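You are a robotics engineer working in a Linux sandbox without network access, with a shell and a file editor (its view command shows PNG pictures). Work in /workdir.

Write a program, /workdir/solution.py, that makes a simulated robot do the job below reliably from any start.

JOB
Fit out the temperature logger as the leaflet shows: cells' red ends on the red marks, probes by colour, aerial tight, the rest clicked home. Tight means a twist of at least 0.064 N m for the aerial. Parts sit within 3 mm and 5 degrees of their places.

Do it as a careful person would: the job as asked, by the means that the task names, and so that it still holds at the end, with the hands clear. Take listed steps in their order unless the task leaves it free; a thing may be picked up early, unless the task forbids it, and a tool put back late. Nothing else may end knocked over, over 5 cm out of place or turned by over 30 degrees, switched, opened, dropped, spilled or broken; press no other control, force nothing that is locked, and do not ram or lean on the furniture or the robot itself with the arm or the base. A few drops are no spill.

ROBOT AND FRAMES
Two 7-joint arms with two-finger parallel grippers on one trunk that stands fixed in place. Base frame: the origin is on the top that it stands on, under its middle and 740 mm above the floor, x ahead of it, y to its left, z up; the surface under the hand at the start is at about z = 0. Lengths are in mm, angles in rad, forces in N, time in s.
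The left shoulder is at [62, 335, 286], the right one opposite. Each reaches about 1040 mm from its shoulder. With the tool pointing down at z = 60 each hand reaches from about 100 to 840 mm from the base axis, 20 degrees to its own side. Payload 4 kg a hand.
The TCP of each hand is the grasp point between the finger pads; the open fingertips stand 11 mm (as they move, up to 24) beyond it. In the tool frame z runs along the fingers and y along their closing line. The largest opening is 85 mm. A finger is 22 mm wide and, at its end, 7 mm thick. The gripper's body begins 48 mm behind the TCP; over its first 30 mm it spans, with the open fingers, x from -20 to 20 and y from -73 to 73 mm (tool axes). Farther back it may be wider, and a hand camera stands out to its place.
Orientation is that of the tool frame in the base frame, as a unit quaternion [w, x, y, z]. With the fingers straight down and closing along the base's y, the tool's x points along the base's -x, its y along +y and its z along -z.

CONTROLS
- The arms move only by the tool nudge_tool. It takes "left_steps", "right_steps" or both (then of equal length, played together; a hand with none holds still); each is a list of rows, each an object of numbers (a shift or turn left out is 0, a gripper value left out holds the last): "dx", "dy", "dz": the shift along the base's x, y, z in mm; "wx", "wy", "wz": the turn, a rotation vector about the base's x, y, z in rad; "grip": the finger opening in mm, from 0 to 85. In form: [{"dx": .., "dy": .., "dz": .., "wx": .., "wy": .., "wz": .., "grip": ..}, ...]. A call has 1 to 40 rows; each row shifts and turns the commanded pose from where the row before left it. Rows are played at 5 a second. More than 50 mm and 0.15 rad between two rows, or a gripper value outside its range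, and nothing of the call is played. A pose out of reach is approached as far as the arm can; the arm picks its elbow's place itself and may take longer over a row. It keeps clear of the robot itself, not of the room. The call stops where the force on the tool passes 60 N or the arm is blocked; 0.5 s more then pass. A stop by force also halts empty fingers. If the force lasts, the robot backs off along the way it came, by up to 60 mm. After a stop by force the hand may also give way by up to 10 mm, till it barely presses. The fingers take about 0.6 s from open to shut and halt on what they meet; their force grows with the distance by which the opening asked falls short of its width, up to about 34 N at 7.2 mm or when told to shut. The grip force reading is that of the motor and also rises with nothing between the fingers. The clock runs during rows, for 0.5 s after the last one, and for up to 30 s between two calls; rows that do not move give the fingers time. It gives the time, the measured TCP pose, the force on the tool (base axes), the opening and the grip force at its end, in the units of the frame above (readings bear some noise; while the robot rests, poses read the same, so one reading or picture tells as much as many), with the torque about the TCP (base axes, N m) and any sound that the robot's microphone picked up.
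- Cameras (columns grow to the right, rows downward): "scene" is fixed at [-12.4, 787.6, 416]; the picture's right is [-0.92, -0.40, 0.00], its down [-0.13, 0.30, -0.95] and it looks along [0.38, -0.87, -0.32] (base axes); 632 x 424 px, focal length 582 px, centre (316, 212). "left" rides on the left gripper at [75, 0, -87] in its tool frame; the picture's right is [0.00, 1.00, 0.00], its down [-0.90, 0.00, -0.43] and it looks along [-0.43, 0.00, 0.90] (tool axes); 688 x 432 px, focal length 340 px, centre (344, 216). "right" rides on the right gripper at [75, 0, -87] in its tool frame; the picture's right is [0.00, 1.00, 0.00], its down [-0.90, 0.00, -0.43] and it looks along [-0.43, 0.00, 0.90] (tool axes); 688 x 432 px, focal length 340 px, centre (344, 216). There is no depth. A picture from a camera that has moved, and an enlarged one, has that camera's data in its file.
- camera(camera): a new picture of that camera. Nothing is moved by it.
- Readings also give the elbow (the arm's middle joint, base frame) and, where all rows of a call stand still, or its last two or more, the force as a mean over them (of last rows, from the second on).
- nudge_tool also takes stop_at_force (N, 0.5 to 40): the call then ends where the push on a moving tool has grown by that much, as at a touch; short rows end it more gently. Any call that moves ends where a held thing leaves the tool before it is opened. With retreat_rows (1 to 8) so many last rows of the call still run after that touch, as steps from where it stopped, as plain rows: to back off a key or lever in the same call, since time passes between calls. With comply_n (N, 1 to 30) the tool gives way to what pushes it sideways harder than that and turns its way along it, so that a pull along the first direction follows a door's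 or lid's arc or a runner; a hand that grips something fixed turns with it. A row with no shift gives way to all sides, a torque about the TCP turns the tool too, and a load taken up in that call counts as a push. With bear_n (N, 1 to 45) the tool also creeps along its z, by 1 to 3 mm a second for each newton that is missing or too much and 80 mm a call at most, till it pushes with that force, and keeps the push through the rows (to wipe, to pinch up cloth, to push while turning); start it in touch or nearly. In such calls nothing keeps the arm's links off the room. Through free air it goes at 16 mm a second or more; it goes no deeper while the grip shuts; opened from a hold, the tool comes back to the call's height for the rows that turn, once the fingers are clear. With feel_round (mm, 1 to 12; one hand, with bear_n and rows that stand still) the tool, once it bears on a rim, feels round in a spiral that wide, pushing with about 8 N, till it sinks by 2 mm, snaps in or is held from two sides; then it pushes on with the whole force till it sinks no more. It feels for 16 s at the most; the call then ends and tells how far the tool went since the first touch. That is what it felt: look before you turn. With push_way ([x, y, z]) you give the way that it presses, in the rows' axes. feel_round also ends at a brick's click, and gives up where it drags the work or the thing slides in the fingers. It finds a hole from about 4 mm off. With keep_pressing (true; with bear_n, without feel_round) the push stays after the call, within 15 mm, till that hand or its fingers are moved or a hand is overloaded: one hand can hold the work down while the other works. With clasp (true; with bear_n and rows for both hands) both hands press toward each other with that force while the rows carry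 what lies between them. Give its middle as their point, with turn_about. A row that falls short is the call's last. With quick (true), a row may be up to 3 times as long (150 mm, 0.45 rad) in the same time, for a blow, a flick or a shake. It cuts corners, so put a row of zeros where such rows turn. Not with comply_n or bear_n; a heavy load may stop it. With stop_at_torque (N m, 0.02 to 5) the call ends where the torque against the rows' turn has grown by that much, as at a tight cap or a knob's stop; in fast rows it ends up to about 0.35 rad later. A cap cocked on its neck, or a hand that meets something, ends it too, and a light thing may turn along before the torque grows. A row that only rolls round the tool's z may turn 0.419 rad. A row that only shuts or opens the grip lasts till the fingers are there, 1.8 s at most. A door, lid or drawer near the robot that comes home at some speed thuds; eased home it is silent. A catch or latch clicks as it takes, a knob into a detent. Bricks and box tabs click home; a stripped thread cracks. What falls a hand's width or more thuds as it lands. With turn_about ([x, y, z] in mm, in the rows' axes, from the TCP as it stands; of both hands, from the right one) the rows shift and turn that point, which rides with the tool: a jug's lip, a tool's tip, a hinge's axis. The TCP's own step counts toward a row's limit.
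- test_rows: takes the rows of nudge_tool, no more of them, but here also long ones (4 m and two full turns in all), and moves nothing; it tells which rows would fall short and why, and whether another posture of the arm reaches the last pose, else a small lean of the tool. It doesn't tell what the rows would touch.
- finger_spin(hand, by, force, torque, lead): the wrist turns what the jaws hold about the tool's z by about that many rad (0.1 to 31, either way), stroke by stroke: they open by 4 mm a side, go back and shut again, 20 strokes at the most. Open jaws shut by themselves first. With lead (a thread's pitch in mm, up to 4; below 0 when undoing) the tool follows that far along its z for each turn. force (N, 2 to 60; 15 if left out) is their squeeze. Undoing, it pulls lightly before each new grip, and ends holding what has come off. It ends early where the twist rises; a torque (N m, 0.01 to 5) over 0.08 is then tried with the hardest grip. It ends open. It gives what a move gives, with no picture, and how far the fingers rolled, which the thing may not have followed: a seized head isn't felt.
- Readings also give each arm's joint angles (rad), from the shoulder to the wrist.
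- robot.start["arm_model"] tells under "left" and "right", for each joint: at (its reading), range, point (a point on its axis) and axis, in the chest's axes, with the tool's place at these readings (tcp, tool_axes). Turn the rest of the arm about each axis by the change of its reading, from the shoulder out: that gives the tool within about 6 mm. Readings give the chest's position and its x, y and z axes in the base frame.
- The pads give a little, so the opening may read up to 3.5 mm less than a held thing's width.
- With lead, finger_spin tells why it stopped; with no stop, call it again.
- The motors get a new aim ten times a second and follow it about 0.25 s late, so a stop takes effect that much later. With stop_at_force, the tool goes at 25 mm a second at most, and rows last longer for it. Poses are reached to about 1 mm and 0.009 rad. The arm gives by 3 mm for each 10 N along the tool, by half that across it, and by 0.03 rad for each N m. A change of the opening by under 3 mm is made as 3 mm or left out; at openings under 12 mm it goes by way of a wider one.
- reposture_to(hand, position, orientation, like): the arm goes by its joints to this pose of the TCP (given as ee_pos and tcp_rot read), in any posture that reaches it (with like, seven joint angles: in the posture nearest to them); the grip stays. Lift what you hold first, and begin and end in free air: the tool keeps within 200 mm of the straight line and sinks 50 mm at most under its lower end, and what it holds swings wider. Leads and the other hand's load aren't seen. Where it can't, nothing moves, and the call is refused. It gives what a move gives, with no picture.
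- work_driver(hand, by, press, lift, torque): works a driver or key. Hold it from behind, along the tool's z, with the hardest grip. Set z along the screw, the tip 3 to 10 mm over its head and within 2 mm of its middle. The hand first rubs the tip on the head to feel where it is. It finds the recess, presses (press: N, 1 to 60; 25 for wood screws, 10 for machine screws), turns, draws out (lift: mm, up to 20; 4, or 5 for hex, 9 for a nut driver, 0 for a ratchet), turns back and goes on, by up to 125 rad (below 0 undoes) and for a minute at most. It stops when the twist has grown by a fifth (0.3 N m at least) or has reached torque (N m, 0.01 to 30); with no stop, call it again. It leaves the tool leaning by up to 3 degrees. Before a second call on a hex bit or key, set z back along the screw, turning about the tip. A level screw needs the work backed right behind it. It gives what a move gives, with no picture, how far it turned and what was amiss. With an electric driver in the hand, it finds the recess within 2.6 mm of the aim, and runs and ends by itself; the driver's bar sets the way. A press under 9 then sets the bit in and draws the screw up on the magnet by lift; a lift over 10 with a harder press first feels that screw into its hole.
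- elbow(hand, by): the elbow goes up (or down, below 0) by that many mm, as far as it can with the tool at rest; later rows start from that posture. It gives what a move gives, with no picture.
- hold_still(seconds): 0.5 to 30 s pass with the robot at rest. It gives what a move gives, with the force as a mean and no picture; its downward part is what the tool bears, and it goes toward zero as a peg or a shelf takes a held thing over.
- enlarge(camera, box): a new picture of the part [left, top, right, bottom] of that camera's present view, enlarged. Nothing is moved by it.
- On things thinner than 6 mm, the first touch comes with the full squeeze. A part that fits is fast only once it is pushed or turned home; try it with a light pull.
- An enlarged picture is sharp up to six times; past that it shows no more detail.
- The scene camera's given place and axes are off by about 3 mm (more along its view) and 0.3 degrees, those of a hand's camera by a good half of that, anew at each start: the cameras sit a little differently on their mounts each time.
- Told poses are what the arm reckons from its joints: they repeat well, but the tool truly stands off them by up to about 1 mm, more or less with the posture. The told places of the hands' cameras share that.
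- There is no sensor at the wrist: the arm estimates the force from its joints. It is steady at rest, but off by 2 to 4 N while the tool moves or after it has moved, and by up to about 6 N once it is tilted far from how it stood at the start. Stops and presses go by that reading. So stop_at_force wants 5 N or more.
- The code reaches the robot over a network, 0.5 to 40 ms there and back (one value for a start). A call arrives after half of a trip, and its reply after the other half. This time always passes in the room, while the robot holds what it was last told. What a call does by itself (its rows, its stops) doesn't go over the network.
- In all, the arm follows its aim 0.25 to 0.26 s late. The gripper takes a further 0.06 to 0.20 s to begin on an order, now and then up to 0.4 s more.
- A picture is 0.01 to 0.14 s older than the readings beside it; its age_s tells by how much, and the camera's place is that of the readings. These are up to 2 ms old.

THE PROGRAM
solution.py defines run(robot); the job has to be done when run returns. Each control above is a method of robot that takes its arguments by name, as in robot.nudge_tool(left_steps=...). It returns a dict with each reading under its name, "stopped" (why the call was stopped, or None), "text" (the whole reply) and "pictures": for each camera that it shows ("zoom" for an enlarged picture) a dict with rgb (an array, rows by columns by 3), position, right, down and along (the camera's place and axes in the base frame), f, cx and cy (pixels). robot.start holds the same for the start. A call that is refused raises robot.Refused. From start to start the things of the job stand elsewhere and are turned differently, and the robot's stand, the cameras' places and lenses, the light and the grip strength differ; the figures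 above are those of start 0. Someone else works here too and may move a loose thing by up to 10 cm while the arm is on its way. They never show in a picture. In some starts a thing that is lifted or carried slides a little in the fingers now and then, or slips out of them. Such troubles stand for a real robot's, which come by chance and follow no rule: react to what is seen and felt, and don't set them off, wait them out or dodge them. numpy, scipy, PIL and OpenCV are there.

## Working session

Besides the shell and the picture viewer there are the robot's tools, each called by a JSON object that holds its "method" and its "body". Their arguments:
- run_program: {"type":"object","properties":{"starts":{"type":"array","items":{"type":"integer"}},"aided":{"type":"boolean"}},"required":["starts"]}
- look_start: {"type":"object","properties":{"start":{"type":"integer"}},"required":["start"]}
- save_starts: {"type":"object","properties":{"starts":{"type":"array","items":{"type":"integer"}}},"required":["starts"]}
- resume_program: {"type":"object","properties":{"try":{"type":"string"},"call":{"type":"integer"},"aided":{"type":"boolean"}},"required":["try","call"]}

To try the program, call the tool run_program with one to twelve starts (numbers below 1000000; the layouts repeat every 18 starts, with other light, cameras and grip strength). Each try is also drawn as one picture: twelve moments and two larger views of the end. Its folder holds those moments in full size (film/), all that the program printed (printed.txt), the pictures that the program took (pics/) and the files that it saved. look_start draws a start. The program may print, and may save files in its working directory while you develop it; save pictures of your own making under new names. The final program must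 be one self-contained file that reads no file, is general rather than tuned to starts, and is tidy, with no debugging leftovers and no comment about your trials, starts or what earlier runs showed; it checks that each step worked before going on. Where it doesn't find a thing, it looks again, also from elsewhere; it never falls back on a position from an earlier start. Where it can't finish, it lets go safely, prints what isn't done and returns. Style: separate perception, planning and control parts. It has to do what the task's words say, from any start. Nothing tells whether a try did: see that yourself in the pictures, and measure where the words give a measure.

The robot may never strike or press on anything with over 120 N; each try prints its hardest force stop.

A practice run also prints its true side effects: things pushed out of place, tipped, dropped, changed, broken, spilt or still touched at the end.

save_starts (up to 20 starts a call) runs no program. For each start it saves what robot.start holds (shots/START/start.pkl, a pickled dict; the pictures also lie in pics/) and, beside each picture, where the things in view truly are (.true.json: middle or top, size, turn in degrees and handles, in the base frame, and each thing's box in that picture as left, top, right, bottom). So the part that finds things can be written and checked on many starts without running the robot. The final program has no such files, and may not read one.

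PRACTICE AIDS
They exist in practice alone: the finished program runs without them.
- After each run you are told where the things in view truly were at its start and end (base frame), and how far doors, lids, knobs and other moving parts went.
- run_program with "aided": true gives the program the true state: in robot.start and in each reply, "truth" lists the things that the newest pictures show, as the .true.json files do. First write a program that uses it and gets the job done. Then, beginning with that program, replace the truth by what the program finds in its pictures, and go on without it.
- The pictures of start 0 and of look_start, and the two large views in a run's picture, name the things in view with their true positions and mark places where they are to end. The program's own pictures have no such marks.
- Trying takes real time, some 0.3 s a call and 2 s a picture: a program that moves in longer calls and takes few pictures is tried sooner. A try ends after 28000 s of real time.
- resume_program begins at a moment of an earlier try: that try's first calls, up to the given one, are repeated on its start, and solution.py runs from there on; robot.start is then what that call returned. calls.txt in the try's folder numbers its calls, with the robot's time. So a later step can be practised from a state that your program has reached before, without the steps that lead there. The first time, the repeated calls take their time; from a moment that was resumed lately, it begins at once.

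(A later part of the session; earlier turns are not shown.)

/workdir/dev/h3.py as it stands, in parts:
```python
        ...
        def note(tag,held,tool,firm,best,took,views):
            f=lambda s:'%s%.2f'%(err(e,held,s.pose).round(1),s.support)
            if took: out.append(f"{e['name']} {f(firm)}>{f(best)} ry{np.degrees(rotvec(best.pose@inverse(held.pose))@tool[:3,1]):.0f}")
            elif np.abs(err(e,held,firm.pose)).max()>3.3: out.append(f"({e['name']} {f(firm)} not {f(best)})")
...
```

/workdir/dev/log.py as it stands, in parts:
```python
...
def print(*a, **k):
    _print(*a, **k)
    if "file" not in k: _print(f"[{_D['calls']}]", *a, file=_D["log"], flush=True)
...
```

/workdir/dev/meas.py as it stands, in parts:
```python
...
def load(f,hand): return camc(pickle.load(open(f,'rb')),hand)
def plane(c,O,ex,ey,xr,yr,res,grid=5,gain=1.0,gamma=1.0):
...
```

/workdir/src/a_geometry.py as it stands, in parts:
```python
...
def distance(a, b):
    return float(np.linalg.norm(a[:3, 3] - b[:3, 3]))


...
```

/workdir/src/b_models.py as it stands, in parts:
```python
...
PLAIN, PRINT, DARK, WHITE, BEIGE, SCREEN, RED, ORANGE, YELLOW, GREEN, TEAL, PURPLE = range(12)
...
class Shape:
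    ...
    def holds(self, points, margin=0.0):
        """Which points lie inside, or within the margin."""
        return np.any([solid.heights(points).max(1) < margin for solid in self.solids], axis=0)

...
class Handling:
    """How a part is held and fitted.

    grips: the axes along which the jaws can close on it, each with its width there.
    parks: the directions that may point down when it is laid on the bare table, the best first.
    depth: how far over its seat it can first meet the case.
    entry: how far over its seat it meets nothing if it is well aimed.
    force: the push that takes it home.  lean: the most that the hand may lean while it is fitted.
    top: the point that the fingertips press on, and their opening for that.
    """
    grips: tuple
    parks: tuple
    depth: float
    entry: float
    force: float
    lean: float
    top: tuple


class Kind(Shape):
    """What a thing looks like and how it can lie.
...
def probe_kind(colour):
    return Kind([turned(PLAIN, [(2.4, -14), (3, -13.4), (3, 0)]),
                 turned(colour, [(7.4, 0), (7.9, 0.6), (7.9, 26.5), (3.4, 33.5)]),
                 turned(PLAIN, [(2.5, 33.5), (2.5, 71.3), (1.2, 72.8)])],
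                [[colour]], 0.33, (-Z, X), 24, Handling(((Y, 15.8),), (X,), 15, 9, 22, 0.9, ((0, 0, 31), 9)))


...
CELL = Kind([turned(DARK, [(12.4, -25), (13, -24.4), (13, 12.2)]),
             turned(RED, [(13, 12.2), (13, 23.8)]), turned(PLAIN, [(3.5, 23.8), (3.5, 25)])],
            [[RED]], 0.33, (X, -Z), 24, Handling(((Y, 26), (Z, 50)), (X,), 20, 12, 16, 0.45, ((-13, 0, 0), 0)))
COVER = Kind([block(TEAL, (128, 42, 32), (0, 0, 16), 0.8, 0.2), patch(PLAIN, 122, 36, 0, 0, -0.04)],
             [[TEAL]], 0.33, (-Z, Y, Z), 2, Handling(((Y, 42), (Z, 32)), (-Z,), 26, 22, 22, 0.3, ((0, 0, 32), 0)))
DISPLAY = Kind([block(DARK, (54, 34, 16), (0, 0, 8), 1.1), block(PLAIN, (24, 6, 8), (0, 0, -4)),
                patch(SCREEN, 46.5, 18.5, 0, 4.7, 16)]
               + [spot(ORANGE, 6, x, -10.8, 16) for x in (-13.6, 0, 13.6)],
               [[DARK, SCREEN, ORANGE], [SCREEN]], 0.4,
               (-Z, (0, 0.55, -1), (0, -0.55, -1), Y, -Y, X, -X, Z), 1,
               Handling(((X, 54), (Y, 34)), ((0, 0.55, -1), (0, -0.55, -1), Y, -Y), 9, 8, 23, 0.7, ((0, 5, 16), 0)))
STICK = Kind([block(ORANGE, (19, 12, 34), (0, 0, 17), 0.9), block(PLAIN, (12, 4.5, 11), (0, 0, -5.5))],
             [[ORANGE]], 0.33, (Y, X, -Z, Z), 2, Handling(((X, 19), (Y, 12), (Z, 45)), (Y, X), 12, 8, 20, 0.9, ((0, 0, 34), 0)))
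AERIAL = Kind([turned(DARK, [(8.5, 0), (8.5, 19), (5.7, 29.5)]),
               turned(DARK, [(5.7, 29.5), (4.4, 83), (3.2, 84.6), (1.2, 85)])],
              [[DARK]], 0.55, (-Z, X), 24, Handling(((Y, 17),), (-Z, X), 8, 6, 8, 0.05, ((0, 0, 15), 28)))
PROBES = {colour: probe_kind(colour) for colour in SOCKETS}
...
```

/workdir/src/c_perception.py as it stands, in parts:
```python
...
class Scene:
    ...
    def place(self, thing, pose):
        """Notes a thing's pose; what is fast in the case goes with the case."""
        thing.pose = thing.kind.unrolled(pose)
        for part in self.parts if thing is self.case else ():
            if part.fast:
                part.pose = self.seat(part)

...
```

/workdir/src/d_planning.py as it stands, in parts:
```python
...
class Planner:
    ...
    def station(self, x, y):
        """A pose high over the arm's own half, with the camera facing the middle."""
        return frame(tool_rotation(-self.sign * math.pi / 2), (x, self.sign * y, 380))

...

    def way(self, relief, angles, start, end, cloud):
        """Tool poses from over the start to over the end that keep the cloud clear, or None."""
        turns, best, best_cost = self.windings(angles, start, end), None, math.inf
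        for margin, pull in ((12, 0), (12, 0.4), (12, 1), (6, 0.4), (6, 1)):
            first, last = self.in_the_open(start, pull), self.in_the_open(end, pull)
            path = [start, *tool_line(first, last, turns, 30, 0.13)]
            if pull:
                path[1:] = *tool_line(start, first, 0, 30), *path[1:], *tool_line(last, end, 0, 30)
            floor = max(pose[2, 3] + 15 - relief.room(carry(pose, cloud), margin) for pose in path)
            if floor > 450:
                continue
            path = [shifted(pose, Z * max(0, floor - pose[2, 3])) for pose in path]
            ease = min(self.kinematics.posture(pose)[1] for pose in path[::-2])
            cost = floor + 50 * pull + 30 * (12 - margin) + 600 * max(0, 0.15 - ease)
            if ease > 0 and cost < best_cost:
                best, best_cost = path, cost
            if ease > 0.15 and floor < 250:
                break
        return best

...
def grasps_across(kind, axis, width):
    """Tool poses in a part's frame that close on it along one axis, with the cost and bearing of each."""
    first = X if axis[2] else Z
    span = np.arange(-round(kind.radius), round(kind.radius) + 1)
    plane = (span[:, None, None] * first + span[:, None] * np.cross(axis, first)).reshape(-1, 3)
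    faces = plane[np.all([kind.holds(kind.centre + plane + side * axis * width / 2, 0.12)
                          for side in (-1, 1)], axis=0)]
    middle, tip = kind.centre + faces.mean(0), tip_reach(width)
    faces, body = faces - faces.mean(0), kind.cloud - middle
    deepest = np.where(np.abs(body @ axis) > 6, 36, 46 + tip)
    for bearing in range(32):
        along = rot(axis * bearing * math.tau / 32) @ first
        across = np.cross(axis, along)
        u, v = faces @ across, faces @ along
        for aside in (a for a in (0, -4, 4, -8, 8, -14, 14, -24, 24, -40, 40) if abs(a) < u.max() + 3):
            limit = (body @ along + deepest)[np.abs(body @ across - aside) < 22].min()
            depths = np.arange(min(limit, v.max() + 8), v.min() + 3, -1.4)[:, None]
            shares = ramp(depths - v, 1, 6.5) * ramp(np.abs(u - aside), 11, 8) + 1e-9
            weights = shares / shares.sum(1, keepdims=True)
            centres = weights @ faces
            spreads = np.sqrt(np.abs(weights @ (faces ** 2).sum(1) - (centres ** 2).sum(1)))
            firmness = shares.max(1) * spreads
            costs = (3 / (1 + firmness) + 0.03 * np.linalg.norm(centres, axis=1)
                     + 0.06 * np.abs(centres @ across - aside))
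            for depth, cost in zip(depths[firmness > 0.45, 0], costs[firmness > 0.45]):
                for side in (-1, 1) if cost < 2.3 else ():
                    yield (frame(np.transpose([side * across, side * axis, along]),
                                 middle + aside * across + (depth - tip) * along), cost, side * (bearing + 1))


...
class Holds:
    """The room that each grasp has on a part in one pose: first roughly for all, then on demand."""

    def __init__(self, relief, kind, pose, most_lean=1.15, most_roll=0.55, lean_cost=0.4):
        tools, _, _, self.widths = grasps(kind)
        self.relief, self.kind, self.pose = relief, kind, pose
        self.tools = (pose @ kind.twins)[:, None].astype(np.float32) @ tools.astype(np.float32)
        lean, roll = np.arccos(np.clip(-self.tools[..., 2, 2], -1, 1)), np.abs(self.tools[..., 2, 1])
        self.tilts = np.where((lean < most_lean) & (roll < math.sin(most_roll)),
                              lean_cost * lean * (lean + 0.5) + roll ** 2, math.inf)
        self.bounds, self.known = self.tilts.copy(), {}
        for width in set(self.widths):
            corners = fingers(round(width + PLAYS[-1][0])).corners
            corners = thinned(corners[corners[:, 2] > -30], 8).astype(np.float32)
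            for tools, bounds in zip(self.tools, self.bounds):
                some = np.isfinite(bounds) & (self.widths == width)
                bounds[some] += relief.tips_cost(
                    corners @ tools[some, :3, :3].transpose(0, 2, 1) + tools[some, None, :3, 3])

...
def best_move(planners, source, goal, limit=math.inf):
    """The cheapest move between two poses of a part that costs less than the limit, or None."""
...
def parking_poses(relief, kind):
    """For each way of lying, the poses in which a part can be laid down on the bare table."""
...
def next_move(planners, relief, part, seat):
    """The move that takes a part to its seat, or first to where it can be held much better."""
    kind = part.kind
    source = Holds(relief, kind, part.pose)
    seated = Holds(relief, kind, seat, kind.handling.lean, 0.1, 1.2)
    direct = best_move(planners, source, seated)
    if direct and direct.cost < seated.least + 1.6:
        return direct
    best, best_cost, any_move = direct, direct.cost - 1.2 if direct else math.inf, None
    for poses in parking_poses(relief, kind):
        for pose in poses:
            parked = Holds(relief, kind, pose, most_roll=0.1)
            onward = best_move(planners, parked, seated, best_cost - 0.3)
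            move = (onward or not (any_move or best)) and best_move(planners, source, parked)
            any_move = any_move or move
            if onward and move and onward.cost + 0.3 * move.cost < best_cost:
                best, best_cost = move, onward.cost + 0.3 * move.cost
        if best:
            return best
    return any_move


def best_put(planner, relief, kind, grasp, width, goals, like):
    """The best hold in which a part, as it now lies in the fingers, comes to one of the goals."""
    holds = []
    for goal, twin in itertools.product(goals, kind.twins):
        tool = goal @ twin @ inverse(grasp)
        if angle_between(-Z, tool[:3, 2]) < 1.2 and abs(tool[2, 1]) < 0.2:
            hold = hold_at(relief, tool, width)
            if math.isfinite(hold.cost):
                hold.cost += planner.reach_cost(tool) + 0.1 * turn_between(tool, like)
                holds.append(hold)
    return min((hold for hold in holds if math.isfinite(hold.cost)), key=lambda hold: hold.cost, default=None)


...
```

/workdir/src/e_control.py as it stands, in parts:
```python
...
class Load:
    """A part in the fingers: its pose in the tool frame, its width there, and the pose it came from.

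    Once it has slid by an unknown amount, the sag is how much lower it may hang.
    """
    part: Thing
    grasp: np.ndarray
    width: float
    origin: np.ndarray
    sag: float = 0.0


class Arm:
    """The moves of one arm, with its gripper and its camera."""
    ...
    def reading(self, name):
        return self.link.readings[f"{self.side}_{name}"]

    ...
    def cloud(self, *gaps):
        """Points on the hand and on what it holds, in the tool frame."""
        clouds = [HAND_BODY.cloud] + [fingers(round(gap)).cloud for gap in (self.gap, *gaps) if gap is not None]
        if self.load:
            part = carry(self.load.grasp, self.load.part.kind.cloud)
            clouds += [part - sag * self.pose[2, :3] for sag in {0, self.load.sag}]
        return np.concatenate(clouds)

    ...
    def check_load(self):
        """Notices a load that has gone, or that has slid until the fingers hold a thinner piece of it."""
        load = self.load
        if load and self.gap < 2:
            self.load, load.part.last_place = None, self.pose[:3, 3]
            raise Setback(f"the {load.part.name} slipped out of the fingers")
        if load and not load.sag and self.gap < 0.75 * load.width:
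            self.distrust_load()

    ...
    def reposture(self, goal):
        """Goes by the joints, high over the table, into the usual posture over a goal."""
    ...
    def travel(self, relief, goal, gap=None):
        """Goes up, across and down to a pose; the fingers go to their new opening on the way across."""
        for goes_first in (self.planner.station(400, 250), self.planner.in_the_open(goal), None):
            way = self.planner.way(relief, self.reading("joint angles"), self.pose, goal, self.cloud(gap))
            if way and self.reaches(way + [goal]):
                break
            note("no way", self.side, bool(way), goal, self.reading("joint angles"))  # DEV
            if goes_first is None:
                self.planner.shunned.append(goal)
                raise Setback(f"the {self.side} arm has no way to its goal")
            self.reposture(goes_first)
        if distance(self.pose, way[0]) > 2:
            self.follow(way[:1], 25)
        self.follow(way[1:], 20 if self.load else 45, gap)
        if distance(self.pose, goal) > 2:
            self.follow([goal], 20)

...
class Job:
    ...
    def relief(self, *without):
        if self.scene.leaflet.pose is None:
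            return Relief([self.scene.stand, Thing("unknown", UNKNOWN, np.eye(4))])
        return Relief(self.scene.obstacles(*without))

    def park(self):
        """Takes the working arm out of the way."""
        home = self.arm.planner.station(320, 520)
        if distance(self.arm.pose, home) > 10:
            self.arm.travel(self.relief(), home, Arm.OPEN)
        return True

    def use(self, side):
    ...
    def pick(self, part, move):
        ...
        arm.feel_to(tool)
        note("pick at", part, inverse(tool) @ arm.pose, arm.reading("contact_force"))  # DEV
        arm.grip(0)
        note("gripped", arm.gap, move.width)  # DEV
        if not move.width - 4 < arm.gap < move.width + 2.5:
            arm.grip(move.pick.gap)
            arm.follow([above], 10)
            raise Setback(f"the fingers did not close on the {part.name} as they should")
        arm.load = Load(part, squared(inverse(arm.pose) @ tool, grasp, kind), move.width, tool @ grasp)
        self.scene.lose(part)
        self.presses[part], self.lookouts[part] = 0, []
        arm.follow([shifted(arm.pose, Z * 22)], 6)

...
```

```bash
cd /workdir && cat dev/common.py dev/w1.py dev/ev.py; cat dev/g2.py
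```

```text
import sys,time; sys.path.insert(0,'dev')
from data import *
def note(*a): pass
for f in ('src/a_geometry.py','src/b_models.py','src/c_perception.py','src/d_planning.py','dev/am.py'): exec(compile(open(f).read(),f,'exec'))
np.set_printoptions(precision=2,suppress=True,linewidth=170)
def views_of(data):
    cams={'left':Camera(),'right':Camera()}; V=[]
    for p in data:
        v=View(p,cams[p['hand']],p['tool'],p['gap']); v.tag=p['tag']; v.hand=p['hand']; V.append(v)
    for h,c in cams.items(): c.balance([v for v in V if v.hand==h and v.tag=='survey'])
    return V,cams
def draw(view,things,others=(),gamma=0.7,k=1):
    im=(255*(view.rgb/255.)**gamma).astype(np.uint8); im=cv2.resize(im,None,fx=k,fy=k)
    for t in things:
        if t.pose is None: continue
        o=Outline(t.kind,t.pose,view,[x for x in others if x is not t and x.pose is not None]); off,q=best_match(o,1.5)
        for uv,a,b in zip(view.project(o.points),off,q):
            c=(0,255,0) if b>0.25 and abs(a)<0.6 else (255,255,0) if b>0.1 and abs(a)<1 else (255,0,255)
            cv2.circle(im,tuple((((uv+0.5)*k-0.5)*16).round().astype(int)),16,c,-1,cv2.LINE_AA,4)
    return im
import os
def prepared(s):
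    """views with calibrated cameras, and fixed things from the truth"""
    data,T=get(runs()[s]); V,cams=views_of(data); f=f'dev/cache/cal{s}.pkl'
    t=T['logger case']; P=flat(*t['centre'][:2],CASE_HEIGHT,math.radians(t['yaw']))
    if not os.path.exists(f):
        os.makedirs('dev/cache',exist_ok=True); out={}
        for h in cams:
            C=[v for v in V if v.tag=='case' and v.hand==h]
            out[h]=(refine(CASE,P,C,[],LEVEL,(5,3,2,1,1),cams[h]),cams[h].error)
        pickle.dump(out,open(f,'wb'))
    out=pickle.load(open(f,'rb'))
    for h in cams: cams[h].error=out[h][1]
    fixed=[Thing('stand',STAND,np.eye(4)),Thing('logger case',CASE,out['right'][0])]
    for n,k in (('logger leaflet',LEAFLET),('probe board',PROBE_BOARD),('battery board',BATTERY_BOARD)):
        if n in T: fixed.append(Thing(n,k,flat(*T[n]['centre'][:2],0,math.radians(T[n]['yaw']))))
    return V,cams,T,fixed
KINDS={'lithium cell':CELL,'lithium cell2':CELL,'battery cover':COVER,'display module':DISPLAY,'memory stick':STICK,'aerial':AERIAL,'purple probe':PROBES[PURPLE],'green probe':PROBES[GREEN]}
def starts(): return [s for s in runs() if not [a for a in sys.argv[1:] if a.isdigit()] or str(s) in sys.argv[1:]]
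def crop(view,im,centre,radius,size=300):
    uv=view.project(centre); r=radius*view.scale(centre); k=size/(2*r)
    return cv2.warpAffine(im,np.array([[k,0,size/2-k*uv[0]],[0,k,size/2-k*uv[1]]]),(size,size))
def sheet(ims,out,cols):
    ims=list(ims)
    while len(ims)%cols: ims.append(ims[0]*0)
    cv2.imwrite(out,np.vstack([np.hstack(ims[i:i+cols]) for i in range(0,len(ims),cols)])[...,::-1])

def best_match(o,reach):
    off,q=o.match(reach); k=(q/(1+(off/reach)**2)).argmax(1) if len(q) else np.zeros(0,int); i=np.arange(len(k)); return off[i,k],q[i,k]
exec(open('/workdir/dev/ev.py').read())
def fk(K,q):
    s=np.array(q)*K.signs
    R3=K._chain(s[:3]); R4=K._chain(s[:4]); R=K._chain(s)@K.flange
    return frame(R,K.shoulder+K.upper*R3[:,2]+K.fore*R4[:,2]+K.hand*R[:,2])
def cases(pat):
  for d in sorted(glob.glob(f'/workdir/runs/{pat}_start*')):
    E=None
    for l in open(d+'/log.txt'):
        m=re.match(r'\[(\d+) \d+s\] no way (\w+) (\w+) \[(.*?)\]r\[(.*?)\] \[(.*?)\]',l)
        if not m: continue
        n=int(m[1]); side=m[2]; goal=frame(rot(np.radians([float(x) for x in m[5].split()])),[float(x) for x in m[4].split()]); q=eval(m[6])
        E=E or events(d); e=[e for e in E if e['views'][-1]['call']<=n][-1]
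        sc=Scene(); by={t.name:t for t in [sc.case,sc.leaflet,*sc.boards,*sc.parts]}
        for k,(p,a,b) in e['things'].items(): by[k].pose=p
        P=Planner(side,AM[side],np.array([0,0,285.8])); start=fk(P.kinematics,q)
        for t in sc.parts:
            if t.pose is not None and np.linalg.norm(t.middle-start[:3,3])<55: t.pose=None
        yield d,n,P,Relief(sc.obstacles()),q,start,goal,m[3]
if __name__=='__main__':
  for d,n,P,relief,q,start,goal,had in cases(sys.argv[1]):
    K=P.kinematics
    cloud=np.concatenate([HAND_BODY.cloud,fingers(30).cloud]); w=P.way(relief,q,start,goal,cloud)
    turns=P.windings(q,start,goal)
    print(d[-2:],n,had,'start',start[:3,3].round(),'h/lean',np.degrees(heading_and_lean(start)[0]).round(),np.degrees(heading_and_lean(start)[1][:2]).round(),'goal',goal[:3,3].round(),np.degrees(heading_and_lean(goal)[0]).round(),np.degrees(heading_and_lean(goal)[1][:2]).round(),'turns',turns,'way',w and len(w))
    print('   q',np.array(q),'model',K.posture(start),'\n   goal',K.posture(goal))
    line=[start]+tool_line(start,goal,turns,30,0.13); floor=max(p[2,3]+15-relief.room(carry(p,cloud),12) for p in line)
    print('   floor',round(floor),[round(float(K.posture(shifted(p,Z*max(0,floor-p[2,3])))[1]),2) for p in line[::3]])
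  print(K.limits)
import sys,glob,pickle,os,re
sys.path.insert(0,'/workdir/dev')
exec(open('/workdir/dev/common.py').read())
def events(d):
    out=[]
    with open(d+'/events.pkl','rb') as f:
        while True:
            try: out.append(pickle.load(f))
            except Exception: return out
def _rgb(d,call):
    return cv2.imread(picfiles(d)[call])[...,::-1].copy()
@functools.cache
def picfiles(d):
    fs=sorted((f for f in glob.glob(f'{d}/pics/*.png') if not os.path.basename(f).startswith('000')),key=lambda f:int(os.path.basename(f).split('_')[0]))
    calls=[int(l.split()[0]) for l in open(d+'/trace.txt') if l.split()[2] in ('camera','enlarge')]
    assert len(fs)>=len(calls),(len(fs),len(calls)); return dict(zip(calls,fs))
def restore(d,e):
    sc=Scene(); by={t.name:t for t in [sc.case,sc.leaflet,*sc.boards,*sc.parts]}
    for n,(p,a,b) in e['things'].items(): by[n].pose,by[n].fast,by[n].fitted=p,a,b
    V=[]
    for m in e['views']:
        c=Camera(); c.cast,c.error=m['cast'],m['error']; T=m['told']
        V.append(View(dict(rgb=_rgb(d,m['call']),f=m['focal'],cx=m['centre'][0]+.5,cy=m['centre'][1]+.5,right=T[:3,0],down=T[:3,1],along=T[:3,2],position=T[:3,3]),c,m['tool'],m['gap'],*[Thing(n,by[n].kind,p) for n,p in m.get('held',[])]))
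    return sc,by,V
NAMES={"first cell": "lithium cell", "second cell": "lithium cell", "cover": "battery cover", "display": "display module", "case": "logger case", "leaflet": "logger leaflet"}
def err(e,thing,pose):
    c=e['truth'].get(NAMES.get(thing.name,thing.name))
    if not c or pose is None: return np.full(3,999.)
    m=carry(pose,thing.kind.centre) if thing.kind.level is None else pose[:3,3]
    t=min(c,key=lambda t:np.linalg.norm(m-t['centre'])); return m-t['centre']
def dirs(pat):
    want=[a for a in sys.argv[1:] if a.isdigit()]
    return [d for d in sorted(glob.glob(f'/workdir/runs/{pat}_start*'),key=lambda d:int(d.split('start')[-1])) if not want or str(int(d.split('start')[-1])%18+18) in want]
import sys,re,glob
out=[]
for d in sorted(sum((glob.glob(f'runs/{n}_start*') for n in sys.argv[1:]),[])):
    tr={int(l.split()[0]):l for l in open(d+'/trace.txt')}
    cur=None
    for l in open(d+'/log.txt'):
        m=re.match(r'\[(\d+)[^\]]*\] (.*)',l)
        if not m: continue
        n,t=int(m.group(1)),m.group(2)
        if t.startswith('move'): cur=t
        if t.startswith('gripped') and 'aerial' in cur:
            p=re.search(r'-> \[(.*?)\]',tr[n]).group(1).split(', ')
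            out.append((float(p[2]),t.split()[1],d[5:],cur[5:70]))
for o in sorted(out): print(o)
```

```bash
cd /workdir && grep -E "^\[(3[6-9][0-9]|4[0-4][0-9])" runs/023_start95/log.txt | grep -v "no way\|test_rows" | cut -c1-200
```

```text
[360 576s] track case [300.1  64.7  28.4] tilt0 0.75 True <3v> ERR[-3.9  0.4] #64
[360 576s] track display [309.4  10.7  41.4] tilt0 0.73 True <3v> ERR[-1.6  0.7  1.4] #65
[360 576s] misfit display 0.38 0.99 0.01 True 
[376 610s] find memory stick [ 314.8 -218.4   16.5] tilt91 0.53 True <3v> ERR[-1.2  0.6  0.5] #66
[376 610s] track aerial [ 302.4 -260.9   54. ] tilt0 0.62 True <2v> ERR[-0.6  1.1  1. ] #67
[376 610s] misfit memory stick 313.52 -31.41 1.67 False 
[376 610s] move memory stick left w19 cost 2.48 (0.42,0.16) lean 22,23 gaps 31,31 to [460.  448.5   6. ] 
[383 640s] track memory stick [ 317.6 -217.3   16.5] tilt91 0.05 False <1v> ERR[71.6 -1.3  0.5] #68
[383] Setback: the memory stick is no longer where it was.
[399 661s] find memory stick [ 244.9 -215.1   16.5] tilt89 0.52 True <3v> ERR[-1.1  0.9  0.5] #69
[399 661s] track purple probe [ 355.  -227.1   57. ] tilt0 0.50 True <2v> ERR[-1.   0.9  2. ] #70
[399 661s] track red probe [ 352.7 -189.1   56.3] tilt0 0.46 True <2v> ERR[-0.3  0.9  1.3] #71
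[399 661s] misfit memory stick 314.71 -31.38 1.63 False 
[399 661s] move memory stick right w19 cost 2.24 (0.91,0.14) lean 23,22 gaps 31,31 to [ 468.1 -371.9    6. ] 
[403 680s] track memory stick [ 244.9 -215.1   16.5] tilt89 0.02 False <1v> ERR[-1.1  0.9  0.5] #72
[403] Setback: the memory stick is no longer where it was.
[413 690s] find memory stick [ 244.6 -215.5   16.2] tilt90 0.48 True <3v> ERR[-1.4  0.5  0.2] #73
[413 690s] misfit memory stick 315.14 -31.64 1.68 False 
[413 690s] move memory stick right w45 cost 1.95 (0.30,0.26) lean 11,11 gaps 57,57 to [ 468.1 -371.9    6. ] 
[417 705s] track memory stick [ 244.2 -215.4   16.2] tilt90 0.53 True <1v> ERR[-1.8  0.6  0.2] #74
[420 711s] pick at memory stick [-0.5 -0.6 -0.8]r[-0.  -0.2  0.2] [2.0, 0.1, 1.3] 
[421 712s] gripped 44.90 45 
[439 735s] find memory stick [ 459.5 -380.2    7. ] tilt90 0.46 True <3v> ERR[-0.5  1.8  1. ] #75
[439 735s] misfit memory stick 501.13 -40.84 1.68 False 
[439 735s] move memory stick right w19 cost 2.91 (0.58,0.77) lean 56,34 gaps 31,31 to [299.7  94.8  36.4] 
[446 762s] track memory stick [ 460.  -380.7    7. ] tilt90 0.60 True <1v> ERR[-0.   1.3  1. ] #76
```

```bash
cd /workdir && ls runs/023_start95/o07[12]*; sed -n 400,404p runs/023_start95/trace.txt | cut -c1-220
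```

```text
runs/023_start95/o071_track_red_probe.jpg
runs/023_start95/o072_track_memory_stick.jpg
400 660.8 test_rows right 14 [ 22.8 -68.6 -54.5]  
401 679.2 nudge_tool right 14 [ 22.8 -68.6 -47.3] [31.0]  -> [264.0, -235.1, 77.3] F [1.7, 1.1, 0.7] T [-0.26, -0.12, 0.1] gap 30.8  
402 680.3 nudge_tool right 3 [-0.3  0.  -7.5]   -> [263.2, -234.4, 69.9] F [0.6, -0.4, 1.0] T [-0.06, -0.18, 0.06] gap 30.8  
403 680.3 enlarge right    {'box': [227, 162, 456, 305]}
404 680.3 test_rows right 14 [-11.4 -84.  104.1]  
```

View /workdir/runs/023_start95/o072_track_memory_stick.jpg

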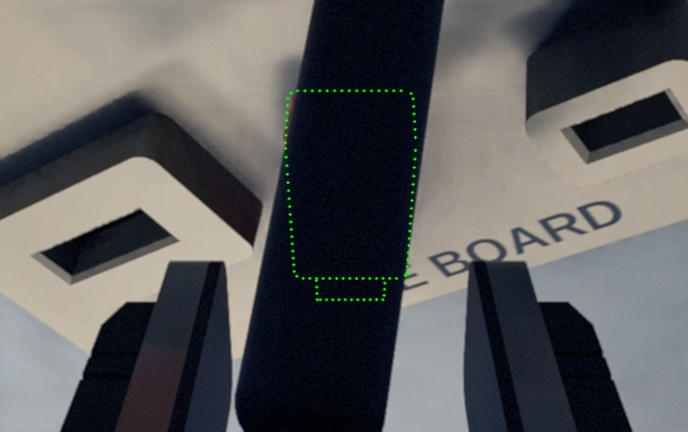

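```bash
cd /workdir && ls runs/022_start87; cat runs/022_start87/printed.txt | tail; cp -r src src_bak5; python3 dev/g1.py 019 021 2>&1 | tail -30
```

```text
calls.txt
film
film.png
pics
printed.txt
solution.py
step 723.8 [326.0, -263.2, 46.8] F [-1.0, -0.3, 5.1] gap 28.8 0.1 None None
up 725.0 [325.1, -262.7, 47.8] F [-1.7, 0.8, -1.5] gap 28.8 0.1 None None
grip 726.3 [325.1, -262.8, 48.0] F [-1.7, 0.6, -0.7] gap 17.9 21.1 None None
[([325.0, -263.0, 53.0], [18.0, 18.0, 85.0], {'yaw': -78.0, 'tilt': 2, 'foot_top_z': [10.0, 96.0]})]
lift 728.1 [325.2, -262.6, 69.4] F [-1.4, -1.9, -2.4] gap 11.2 20.8 None None
[([326.0, -263.0, 57.0], [18.0, 18.0, 85.0], {'yaw': -81.0, 'tilt': 1, 'foot_top_z': [14.0, 99.0]})]
lift 729.4 [325.0, -262.6, 97.6] F [0.6, 1.5, -1.6] gap 11.2 21.2 None None
[([326.0, -263.0, 85.0], [18.0, 18.0, 85.0], {'yaw': -81.0, 'tilt': 1, 'foot_top_z': [42.0, 127.0]})]
carry 732.8 [157.4, 21.4, 97.3] F [3.1, -4.9, 1.3] gap 11.2 20.2 None None
[([158.0, 22.0, 84.0], [18.0, 18.0, 85.0], {'yaw': -82.0, 'tilt': 6, 'foot_top_z': [41.0, 128.0]})]
probe 56 support pct [0.29 0.34 0.37 0.39] dgap -0.5 0.0
    ('019_start73', 535, '15.80', 15.9, 0.0, '0.37', ' 1.3 -1.   0.1', '0.37', ' 1.4 -1.7 -0.5', False)
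    ('019_start73', 624, '15.80', 15.9, 0.0, '0.37', ' 0.9 -0.8 -0.1', '0.34', ' 1.1  1.4 -6.5', False)
    ('019_start75', 509, '15.80', 16.0, 0.0, '0.39', '-0.6 -0.5  1. ', '0.42', '-0.5 -0.   0.7', False)
    ('019_start75', 554, '15.80', 16.0, 0.0, '0.37', '-0.1 -0.6  0.4', '0.35', '-0.4  0.7 -0.2', False)
    ('019_start75', 597, '15.80', 16.0, 0.0, '0.36', '-0.1  0.1  0.8', '0.36', '-0.2 -0.2  0.1', False)
    ('019_start78', 414, '15.80', 16.0, -0.3, '0.33', ' 1.   1.1 -1. ', '0.34', ' 1.   1.9 -1.2', False)
    ('019_start78', 464, '15.80', 16.0, 0.0, '0.34', '0.3 1.1 0.3', '0.34', ' 0.5 -1.3 -3.1', False)
    ('019_start78', 509, '15.80', 16.0, 0.0, '0.37', ' 0.4  1.2 -0.3', '0.34', ' 0.3  2.6 -6.8', False)
    ('019_start78', 558, '15.80', 16.0, 0.0, '0.36', ' 0.2  0.2 -0.3', '0.36', '-0.6 -1.5 -2.4', False)
    ('019_start79', 421, '15.80', 15.9, 0.0, '0.39', '0.2 0.5 0.5', '0.38', ' 0.3  0.7 -2.3', False)
    ('019_start79', 514, '15.80', 15.9, 0.0, '0.36', '-0.6 -0.1  0.2', '0.40', '-0.7 -0.3 -2.9', False)
    ('019_start79', 561, '15.80', 15.7, 0.0, '0.39', '-0.4  0.3  0.3', '0.40', ' 5.5  1.7 -1.7', False)
    ('019_start80', 417, '15.80', 16.0, -0.5, '0.39', '-1. -1.  3.', '0.38', '-0.1  1.   4.6', False)
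    ('019_start81', 456, '15.80', 16.1, 0.0, '0.37', '0.7 1.  0.9', '0.35', '0.2 2.2 3.1', False)
    ('019_start81', 540, '15.80', 16.1, 0.0, '0.38', '0.6 1.  1.1', '0.38', '0.3 1.2 1. ', False)
    ('019_start85', 487, '15.80', 16.0, 0.0, '0.38', ' 0.2 -0.6  0.5', '0.39', '-0.9 -1.3 -1.3', False)
    ('019_start85', 533, '15.80', 16.0, 0.0, '0.33', '0.9 0.2 1.8', '0.33', '1.4 0.4 2.3', False)
    ('019_start85', 583, '15.80', 16.0, 0.0, '0.29', '0.7 0.  1. ', '0.29', ' 0.8 -0.   1.5', False)
    ('021_start82', 438, '15.80', 15.6, 0.0, '0.39', ' 0.  -0.9  1.7', '0.39', '-0.1 -2.  -0.3', False)
    ('021_start82', 488, '15.80', 16.0, 0.0, '0.38', ' 1.1 -0.8  2.3', '0.39', ' 1.4 -1.8  0.2', False)
    ('021_start82', 534, '15.80', 16.0, 0.0, '0.37', ' 0.6 -1.1  2.4', '0.37', ' 0.6 -1.  -6.7', False)
    ('021_start82', 591, '15.80', 16.0, 0.0, '0.39', ' 0.8 -0.2  1.5', '0.37', ' 0.1 -1.1  0. ', False)
    ('021_start83', 421, '15.80', 16.0, 0.0, '0.38', '-0.4 -0.4  1.3', '0.39', '-0.3 -1.5 -0.8', False)
    ('021_start83', 552, '15.80', 15.7, 0.0, '0.37', '-0.  -1.   1.2', '0.37', ' 0.  -1.  -7.9', False)
    ('021_start84', 642, '15.80', 16.0, 0.0, '0.36', '-0.3 -1.2  0.3', '0.34', '-0.2 -1.1 -8.7', False)
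    ('021_start86', 470, '15.80', 16.1, 0.0, '0.39', '-0.2  0.6  1.5', '0.33', ' 0.7 -0.7 -0.6', False)
    ('021_start86', 515, '15.80', 15.6, 0.0, '0.36', '-0.3  1.1  1.4', '0.29', ' 0.4  0.1 -2. ', False)
    ('021_start86', 565, '15.80', 16.1, 0.0, '0.39', '-0.3 -0.3  2. ', '0.42', '-1.  -1.  -0.2', False)
    ('021_start89', 566, '15.80', 16.1, 0.0, '0.37', ' 0.5 -0.4  0.4', '0.38', ' 1.  -0.6 -2.9', False)
```

```bash
cd /workdir && python3 - <<'EOF'
import re
def sub(f, a, b, n=1):
    s=open(f).read(); assert s.count(a)>=1, (f,a); assert n!=1 or s.count(a)==1,(f,a,s.count(a)); open(f,'w').write(s.replace(a,b))
B,D,E='src/b_models.py','src/d_planning.py','src/e_control.py'
# models
sub(B,'''    top: the point that the fingertips press on, and their opening for that.
    """''','''    top: the point that the fingertips press on, and their opening for that.
    spare_grips: grips on a thin piece of it, good only for getting it out of a tight place.
    """''')
sub(B,'''    top: tuple

''','''    top: tuple
    spare_grips: tuple = ()

''')
sub(B,'''Handling(((Y, 15.8),), (X,), 15, 9, 22, 0.9, ((0, 0, 31), 9)))''','''Handling(((Y, 15.8),), (X,), 15, 9, 22, 0.9, ((0, 0, 31), 9), ((Y, 5),)))''')
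sub(B,'''(-Z, Y, Z), 2, Handling(((Y, 42), (Z, 32)), (-Z,), 26''','''(-Z, Y, Z, X), 2, Handling(((Y, 42), (Z, 32)), (-Z, X, Y, Z), 26''')
sub(B,'''0.05, ((0, 0, 15), 28)))''','''0.05, ((0, 0, 15), 28), ((Y, 10),)))''')
# planning
sub(D,'''    faces = plane[np.all([kind.holds(kind.centre + plane + side * axis * width / 2, 0.12)
                          for side in (-1, 1)], axis=0)]
''','''    wide, wider = ([kind.holds(kind.centre + plane + side * axis * half, 0.12) for side in (-1, 1)]
                   for half in (width / 2, width / 2 + 1))
    faces = plane[np.all(wide, axis=0) & ~np.any(wider, axis=0)]
''')
sub(D,'''    deepest = np.where(np.abs(body @ axis) > 6, 36, 46 + tip)
''','''    thickness = 2 * np.abs(body @ axis)
    deepest = np.select([thickness > width + 2, thickness > 12], [-2, 36], 46 + tip)
''')
sub(D,'''@functools.cache
def grasps(kind):
    """All grasps of a kind of part as arrays: tool poses, costs, families and widths."""
    rows = [(tool, cost + 0.25 * number, 100 * number + bearing, width)
            for number, (axis, width) in enumerate(kind.handling.grips)
            for tool, cost, bearing in grasps_across(kind, axis, width)]
''','''SPARE_COST = 3.0


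@functools.cache
def grasps(kind):
    """All grasps of a kind of part as arrays: tool poses, costs, families and widths."""
    grips, spare_grips = kind.handling.grips, kind.handling.spare_grips
    rows = [(tool, cost + (0.25 * number if number < len(grips) else SPARE_COST), 100 * number + bearing, width)
            for number, (axis, width) in enumerate(grips + spare_grips)
            for tool, cost, bearing in grasps_across(kind, axis, width)]
''')
sub(D,'''most_lean=1.15, most_roll=0.55, lean_cost=0.4):
        tools, _, _, self.widths = grasps(kind)''','''most_lean=1.15, most_roll=0.55, lean_cost=0.4, most_cost=math.inf):
        tools, costs, _, self.widths = grasps(kind)''')
sub(D,'''(lean < most_lean) & (roll < math.sin(most_roll)),''','''(lean < most_lean) & (roll < math.sin(most_roll)) & (costs < most_cost),''')
sub(D,'''kind.handling.lean, 0.1, 1.2)''','''kind.handling.lean, 0.1, 1.2, SPARE_COST)''')
s=open(D).read()
a=s.index('    best, best_cost, any_move = direct'); b=s.index('def best_put')
s=s[:a]+'''    best, best_cost = direct, direct.cost - 1.2 if direct else math.inf
    for poses in parking_poses(relief, kind):
        for pose in poses:
            parked = Holds(relief, kind, pose, most_roll=0.1)
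            onward = best_move(planners, parked, seated, best_cost - 0.3)
            move = onward and best_move(planners, source, parked)
            if move and onward.cost + 0.3 * move.cost < best_cost:
                best, best_cost = move, onward.cost + 0.3 * move.cost
        if best:
            return best
    return parking_move(planners, source)


def parking_move(planners, source):
    """The cheapest move that lays a part on the bare table, in the best way of lying that it can."""
    best = None
    for poses in parking_poses(source.relief, source.kind):
        for pose in poses:
            parked = Holds(source.relief, source.kind, pose, most_roll=0.1)
            best = best_move(planners, source, parked, best.cost if best else math.inf) or best
        if best:
            return best
    return None


'''+s[b:]
open(D,'w').write(s)
sub(D,'''    def way(self, relief, angles, start, end, cloud):
        """Tool poses from over the start to over the end that keep the cloud clear, or None."""''','''    def way(self, relief, angles, start, end, cloud, clearance=15):
        """Tool poses from over the start to over the end that keep the cloud clear, or None."""''')
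sub(D,'''pose[2, 3] + 15 - relief.room''','''pose[2, 3] + clearance - relief.room''')
# control
sub(E,'''    """A part in the fingers: its pose in the tool frame, its width there, and the pose it came from.
''','''    """A part in the fingers: its pose in the tool frame, the opening on it, and the pose it came from.
''')
sub(E,'''        if load and self.gap < 2:''','''        if load and self.gap < 1.2:''')
sub(E,'''self.gap < 0.75 * load.width:''','''self.gap < load.gap - 2.5:''')
sub(E,'''    width: float
    origin: np.ndarray''','''    width: float
    gap: float
    origin: np.ndarray''')
sub(E,'''move.width, tool @ grasp)''','''move.width, arm.gap, tool @ grasp)''')
sub(E,'''its pose in the tool frame, the opening on it, and the pose it came from.
''','''its pose in the tool frame, its width, the opening on it, and its origin.
''')
sub(E,'''self.pose, goal, self.cloud(gap))
''','''self.pose, goal, self.cloud(gap),
                                   30 if self.load else 15)
''')
sub(E,'''        """Takes the working arm out of the way."""
        home = self.arm.planner.station(320, 520)
        if distance(self.arm.pose, home) > 10:
            self.arm.travel(self.relief(), home, Arm.OPEN)
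        return True
''','''        """Takes the working arm out of the way, elbow and all."""
        arm, planner = self.arm, self.arm.planner
        home = planner.station(320, 520)
        if distance(arm.pose, home) > 10:
            arm.travel(self.relief(), home, Arm.OPEN)
        note("parked", arm.side, arm.reading("elbow"), arm.reading("joint angles"))  # DEV
        if planner.sign * (planner.kinematics.shoulder[1] - arm.reading("elbow")[1]) > 60:
            arm.reposture(home)
        return True
''')
EOF
grep -n "load.width\|\.width" src/e_control.py
cat > dev/p3.py <<'EOF'
import sys
sys.argv=[sys.argv[0]]+sys.argv[1:]
exec(open('dev/p2.py').read().split("if __name__")[0])
for k,n in ((CELL,'cell'),(COVER,'cover'),(DISPLAY,'display'),(STICK,'stick'),(AERIAL,'aerial'),(PROBES[GREEN],'probe')):
    g=grasps(k); print(n,len(g[0]),{float(w):(int((g[3]==w).sum()),round(float(g[1][g[3]==w].min()),2),round(float(g[1][g[3]==w].max()),2)) for w in set(g[3])})
EOF
python3 dev/p3.py
```

```text
381:        tips = carry(tool, Z * tip_reach(move.width))
398:        note("gripped", arm.gap, move.width)  # DEV
399:        if not move.width - 4 < arm.gap < move.width + 2.5:
403:        arm.load = Load(part, squared(inverse(arm.pose) @ tool, grasp, kind), move.width, arm.gap, tool @ grasp)
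420:        return best_put(self.arm.planner, self.relief(), load.part.kind, load.grasp, load.width, goals, like)
427:                back = Hold(load.origin @ inverse(load.grasp), load.width + PLAYS[-1][0], 0)
cell 7612 {26.0: (5908, 0.39, 2.29), 50.0: (1704, 1.07, 2.24)}
cover 18140 {32.0: (9174, 0.64, 2.55), 42.0: (8966, 0.27, 2.3)}
display 17970 {34.0: (9526, 0.6, 2.55), 54.0: (8444, 0.29, 2.3)}
stick 20308 {19.0: (7508, 0.3, 2.26), 12.0: (9968, 0.51, 2.54), 45.0: (2832, 1.1, 2.77)}
aerial 4810 {17.0: (2838, 0.46, 2.24), 10.0: (1972, 3.66, 5.29)}
probe 5334 {5.0: (1014, 4.22, 5.3), 15.8: (4320, 0.35, 2.3)}
```

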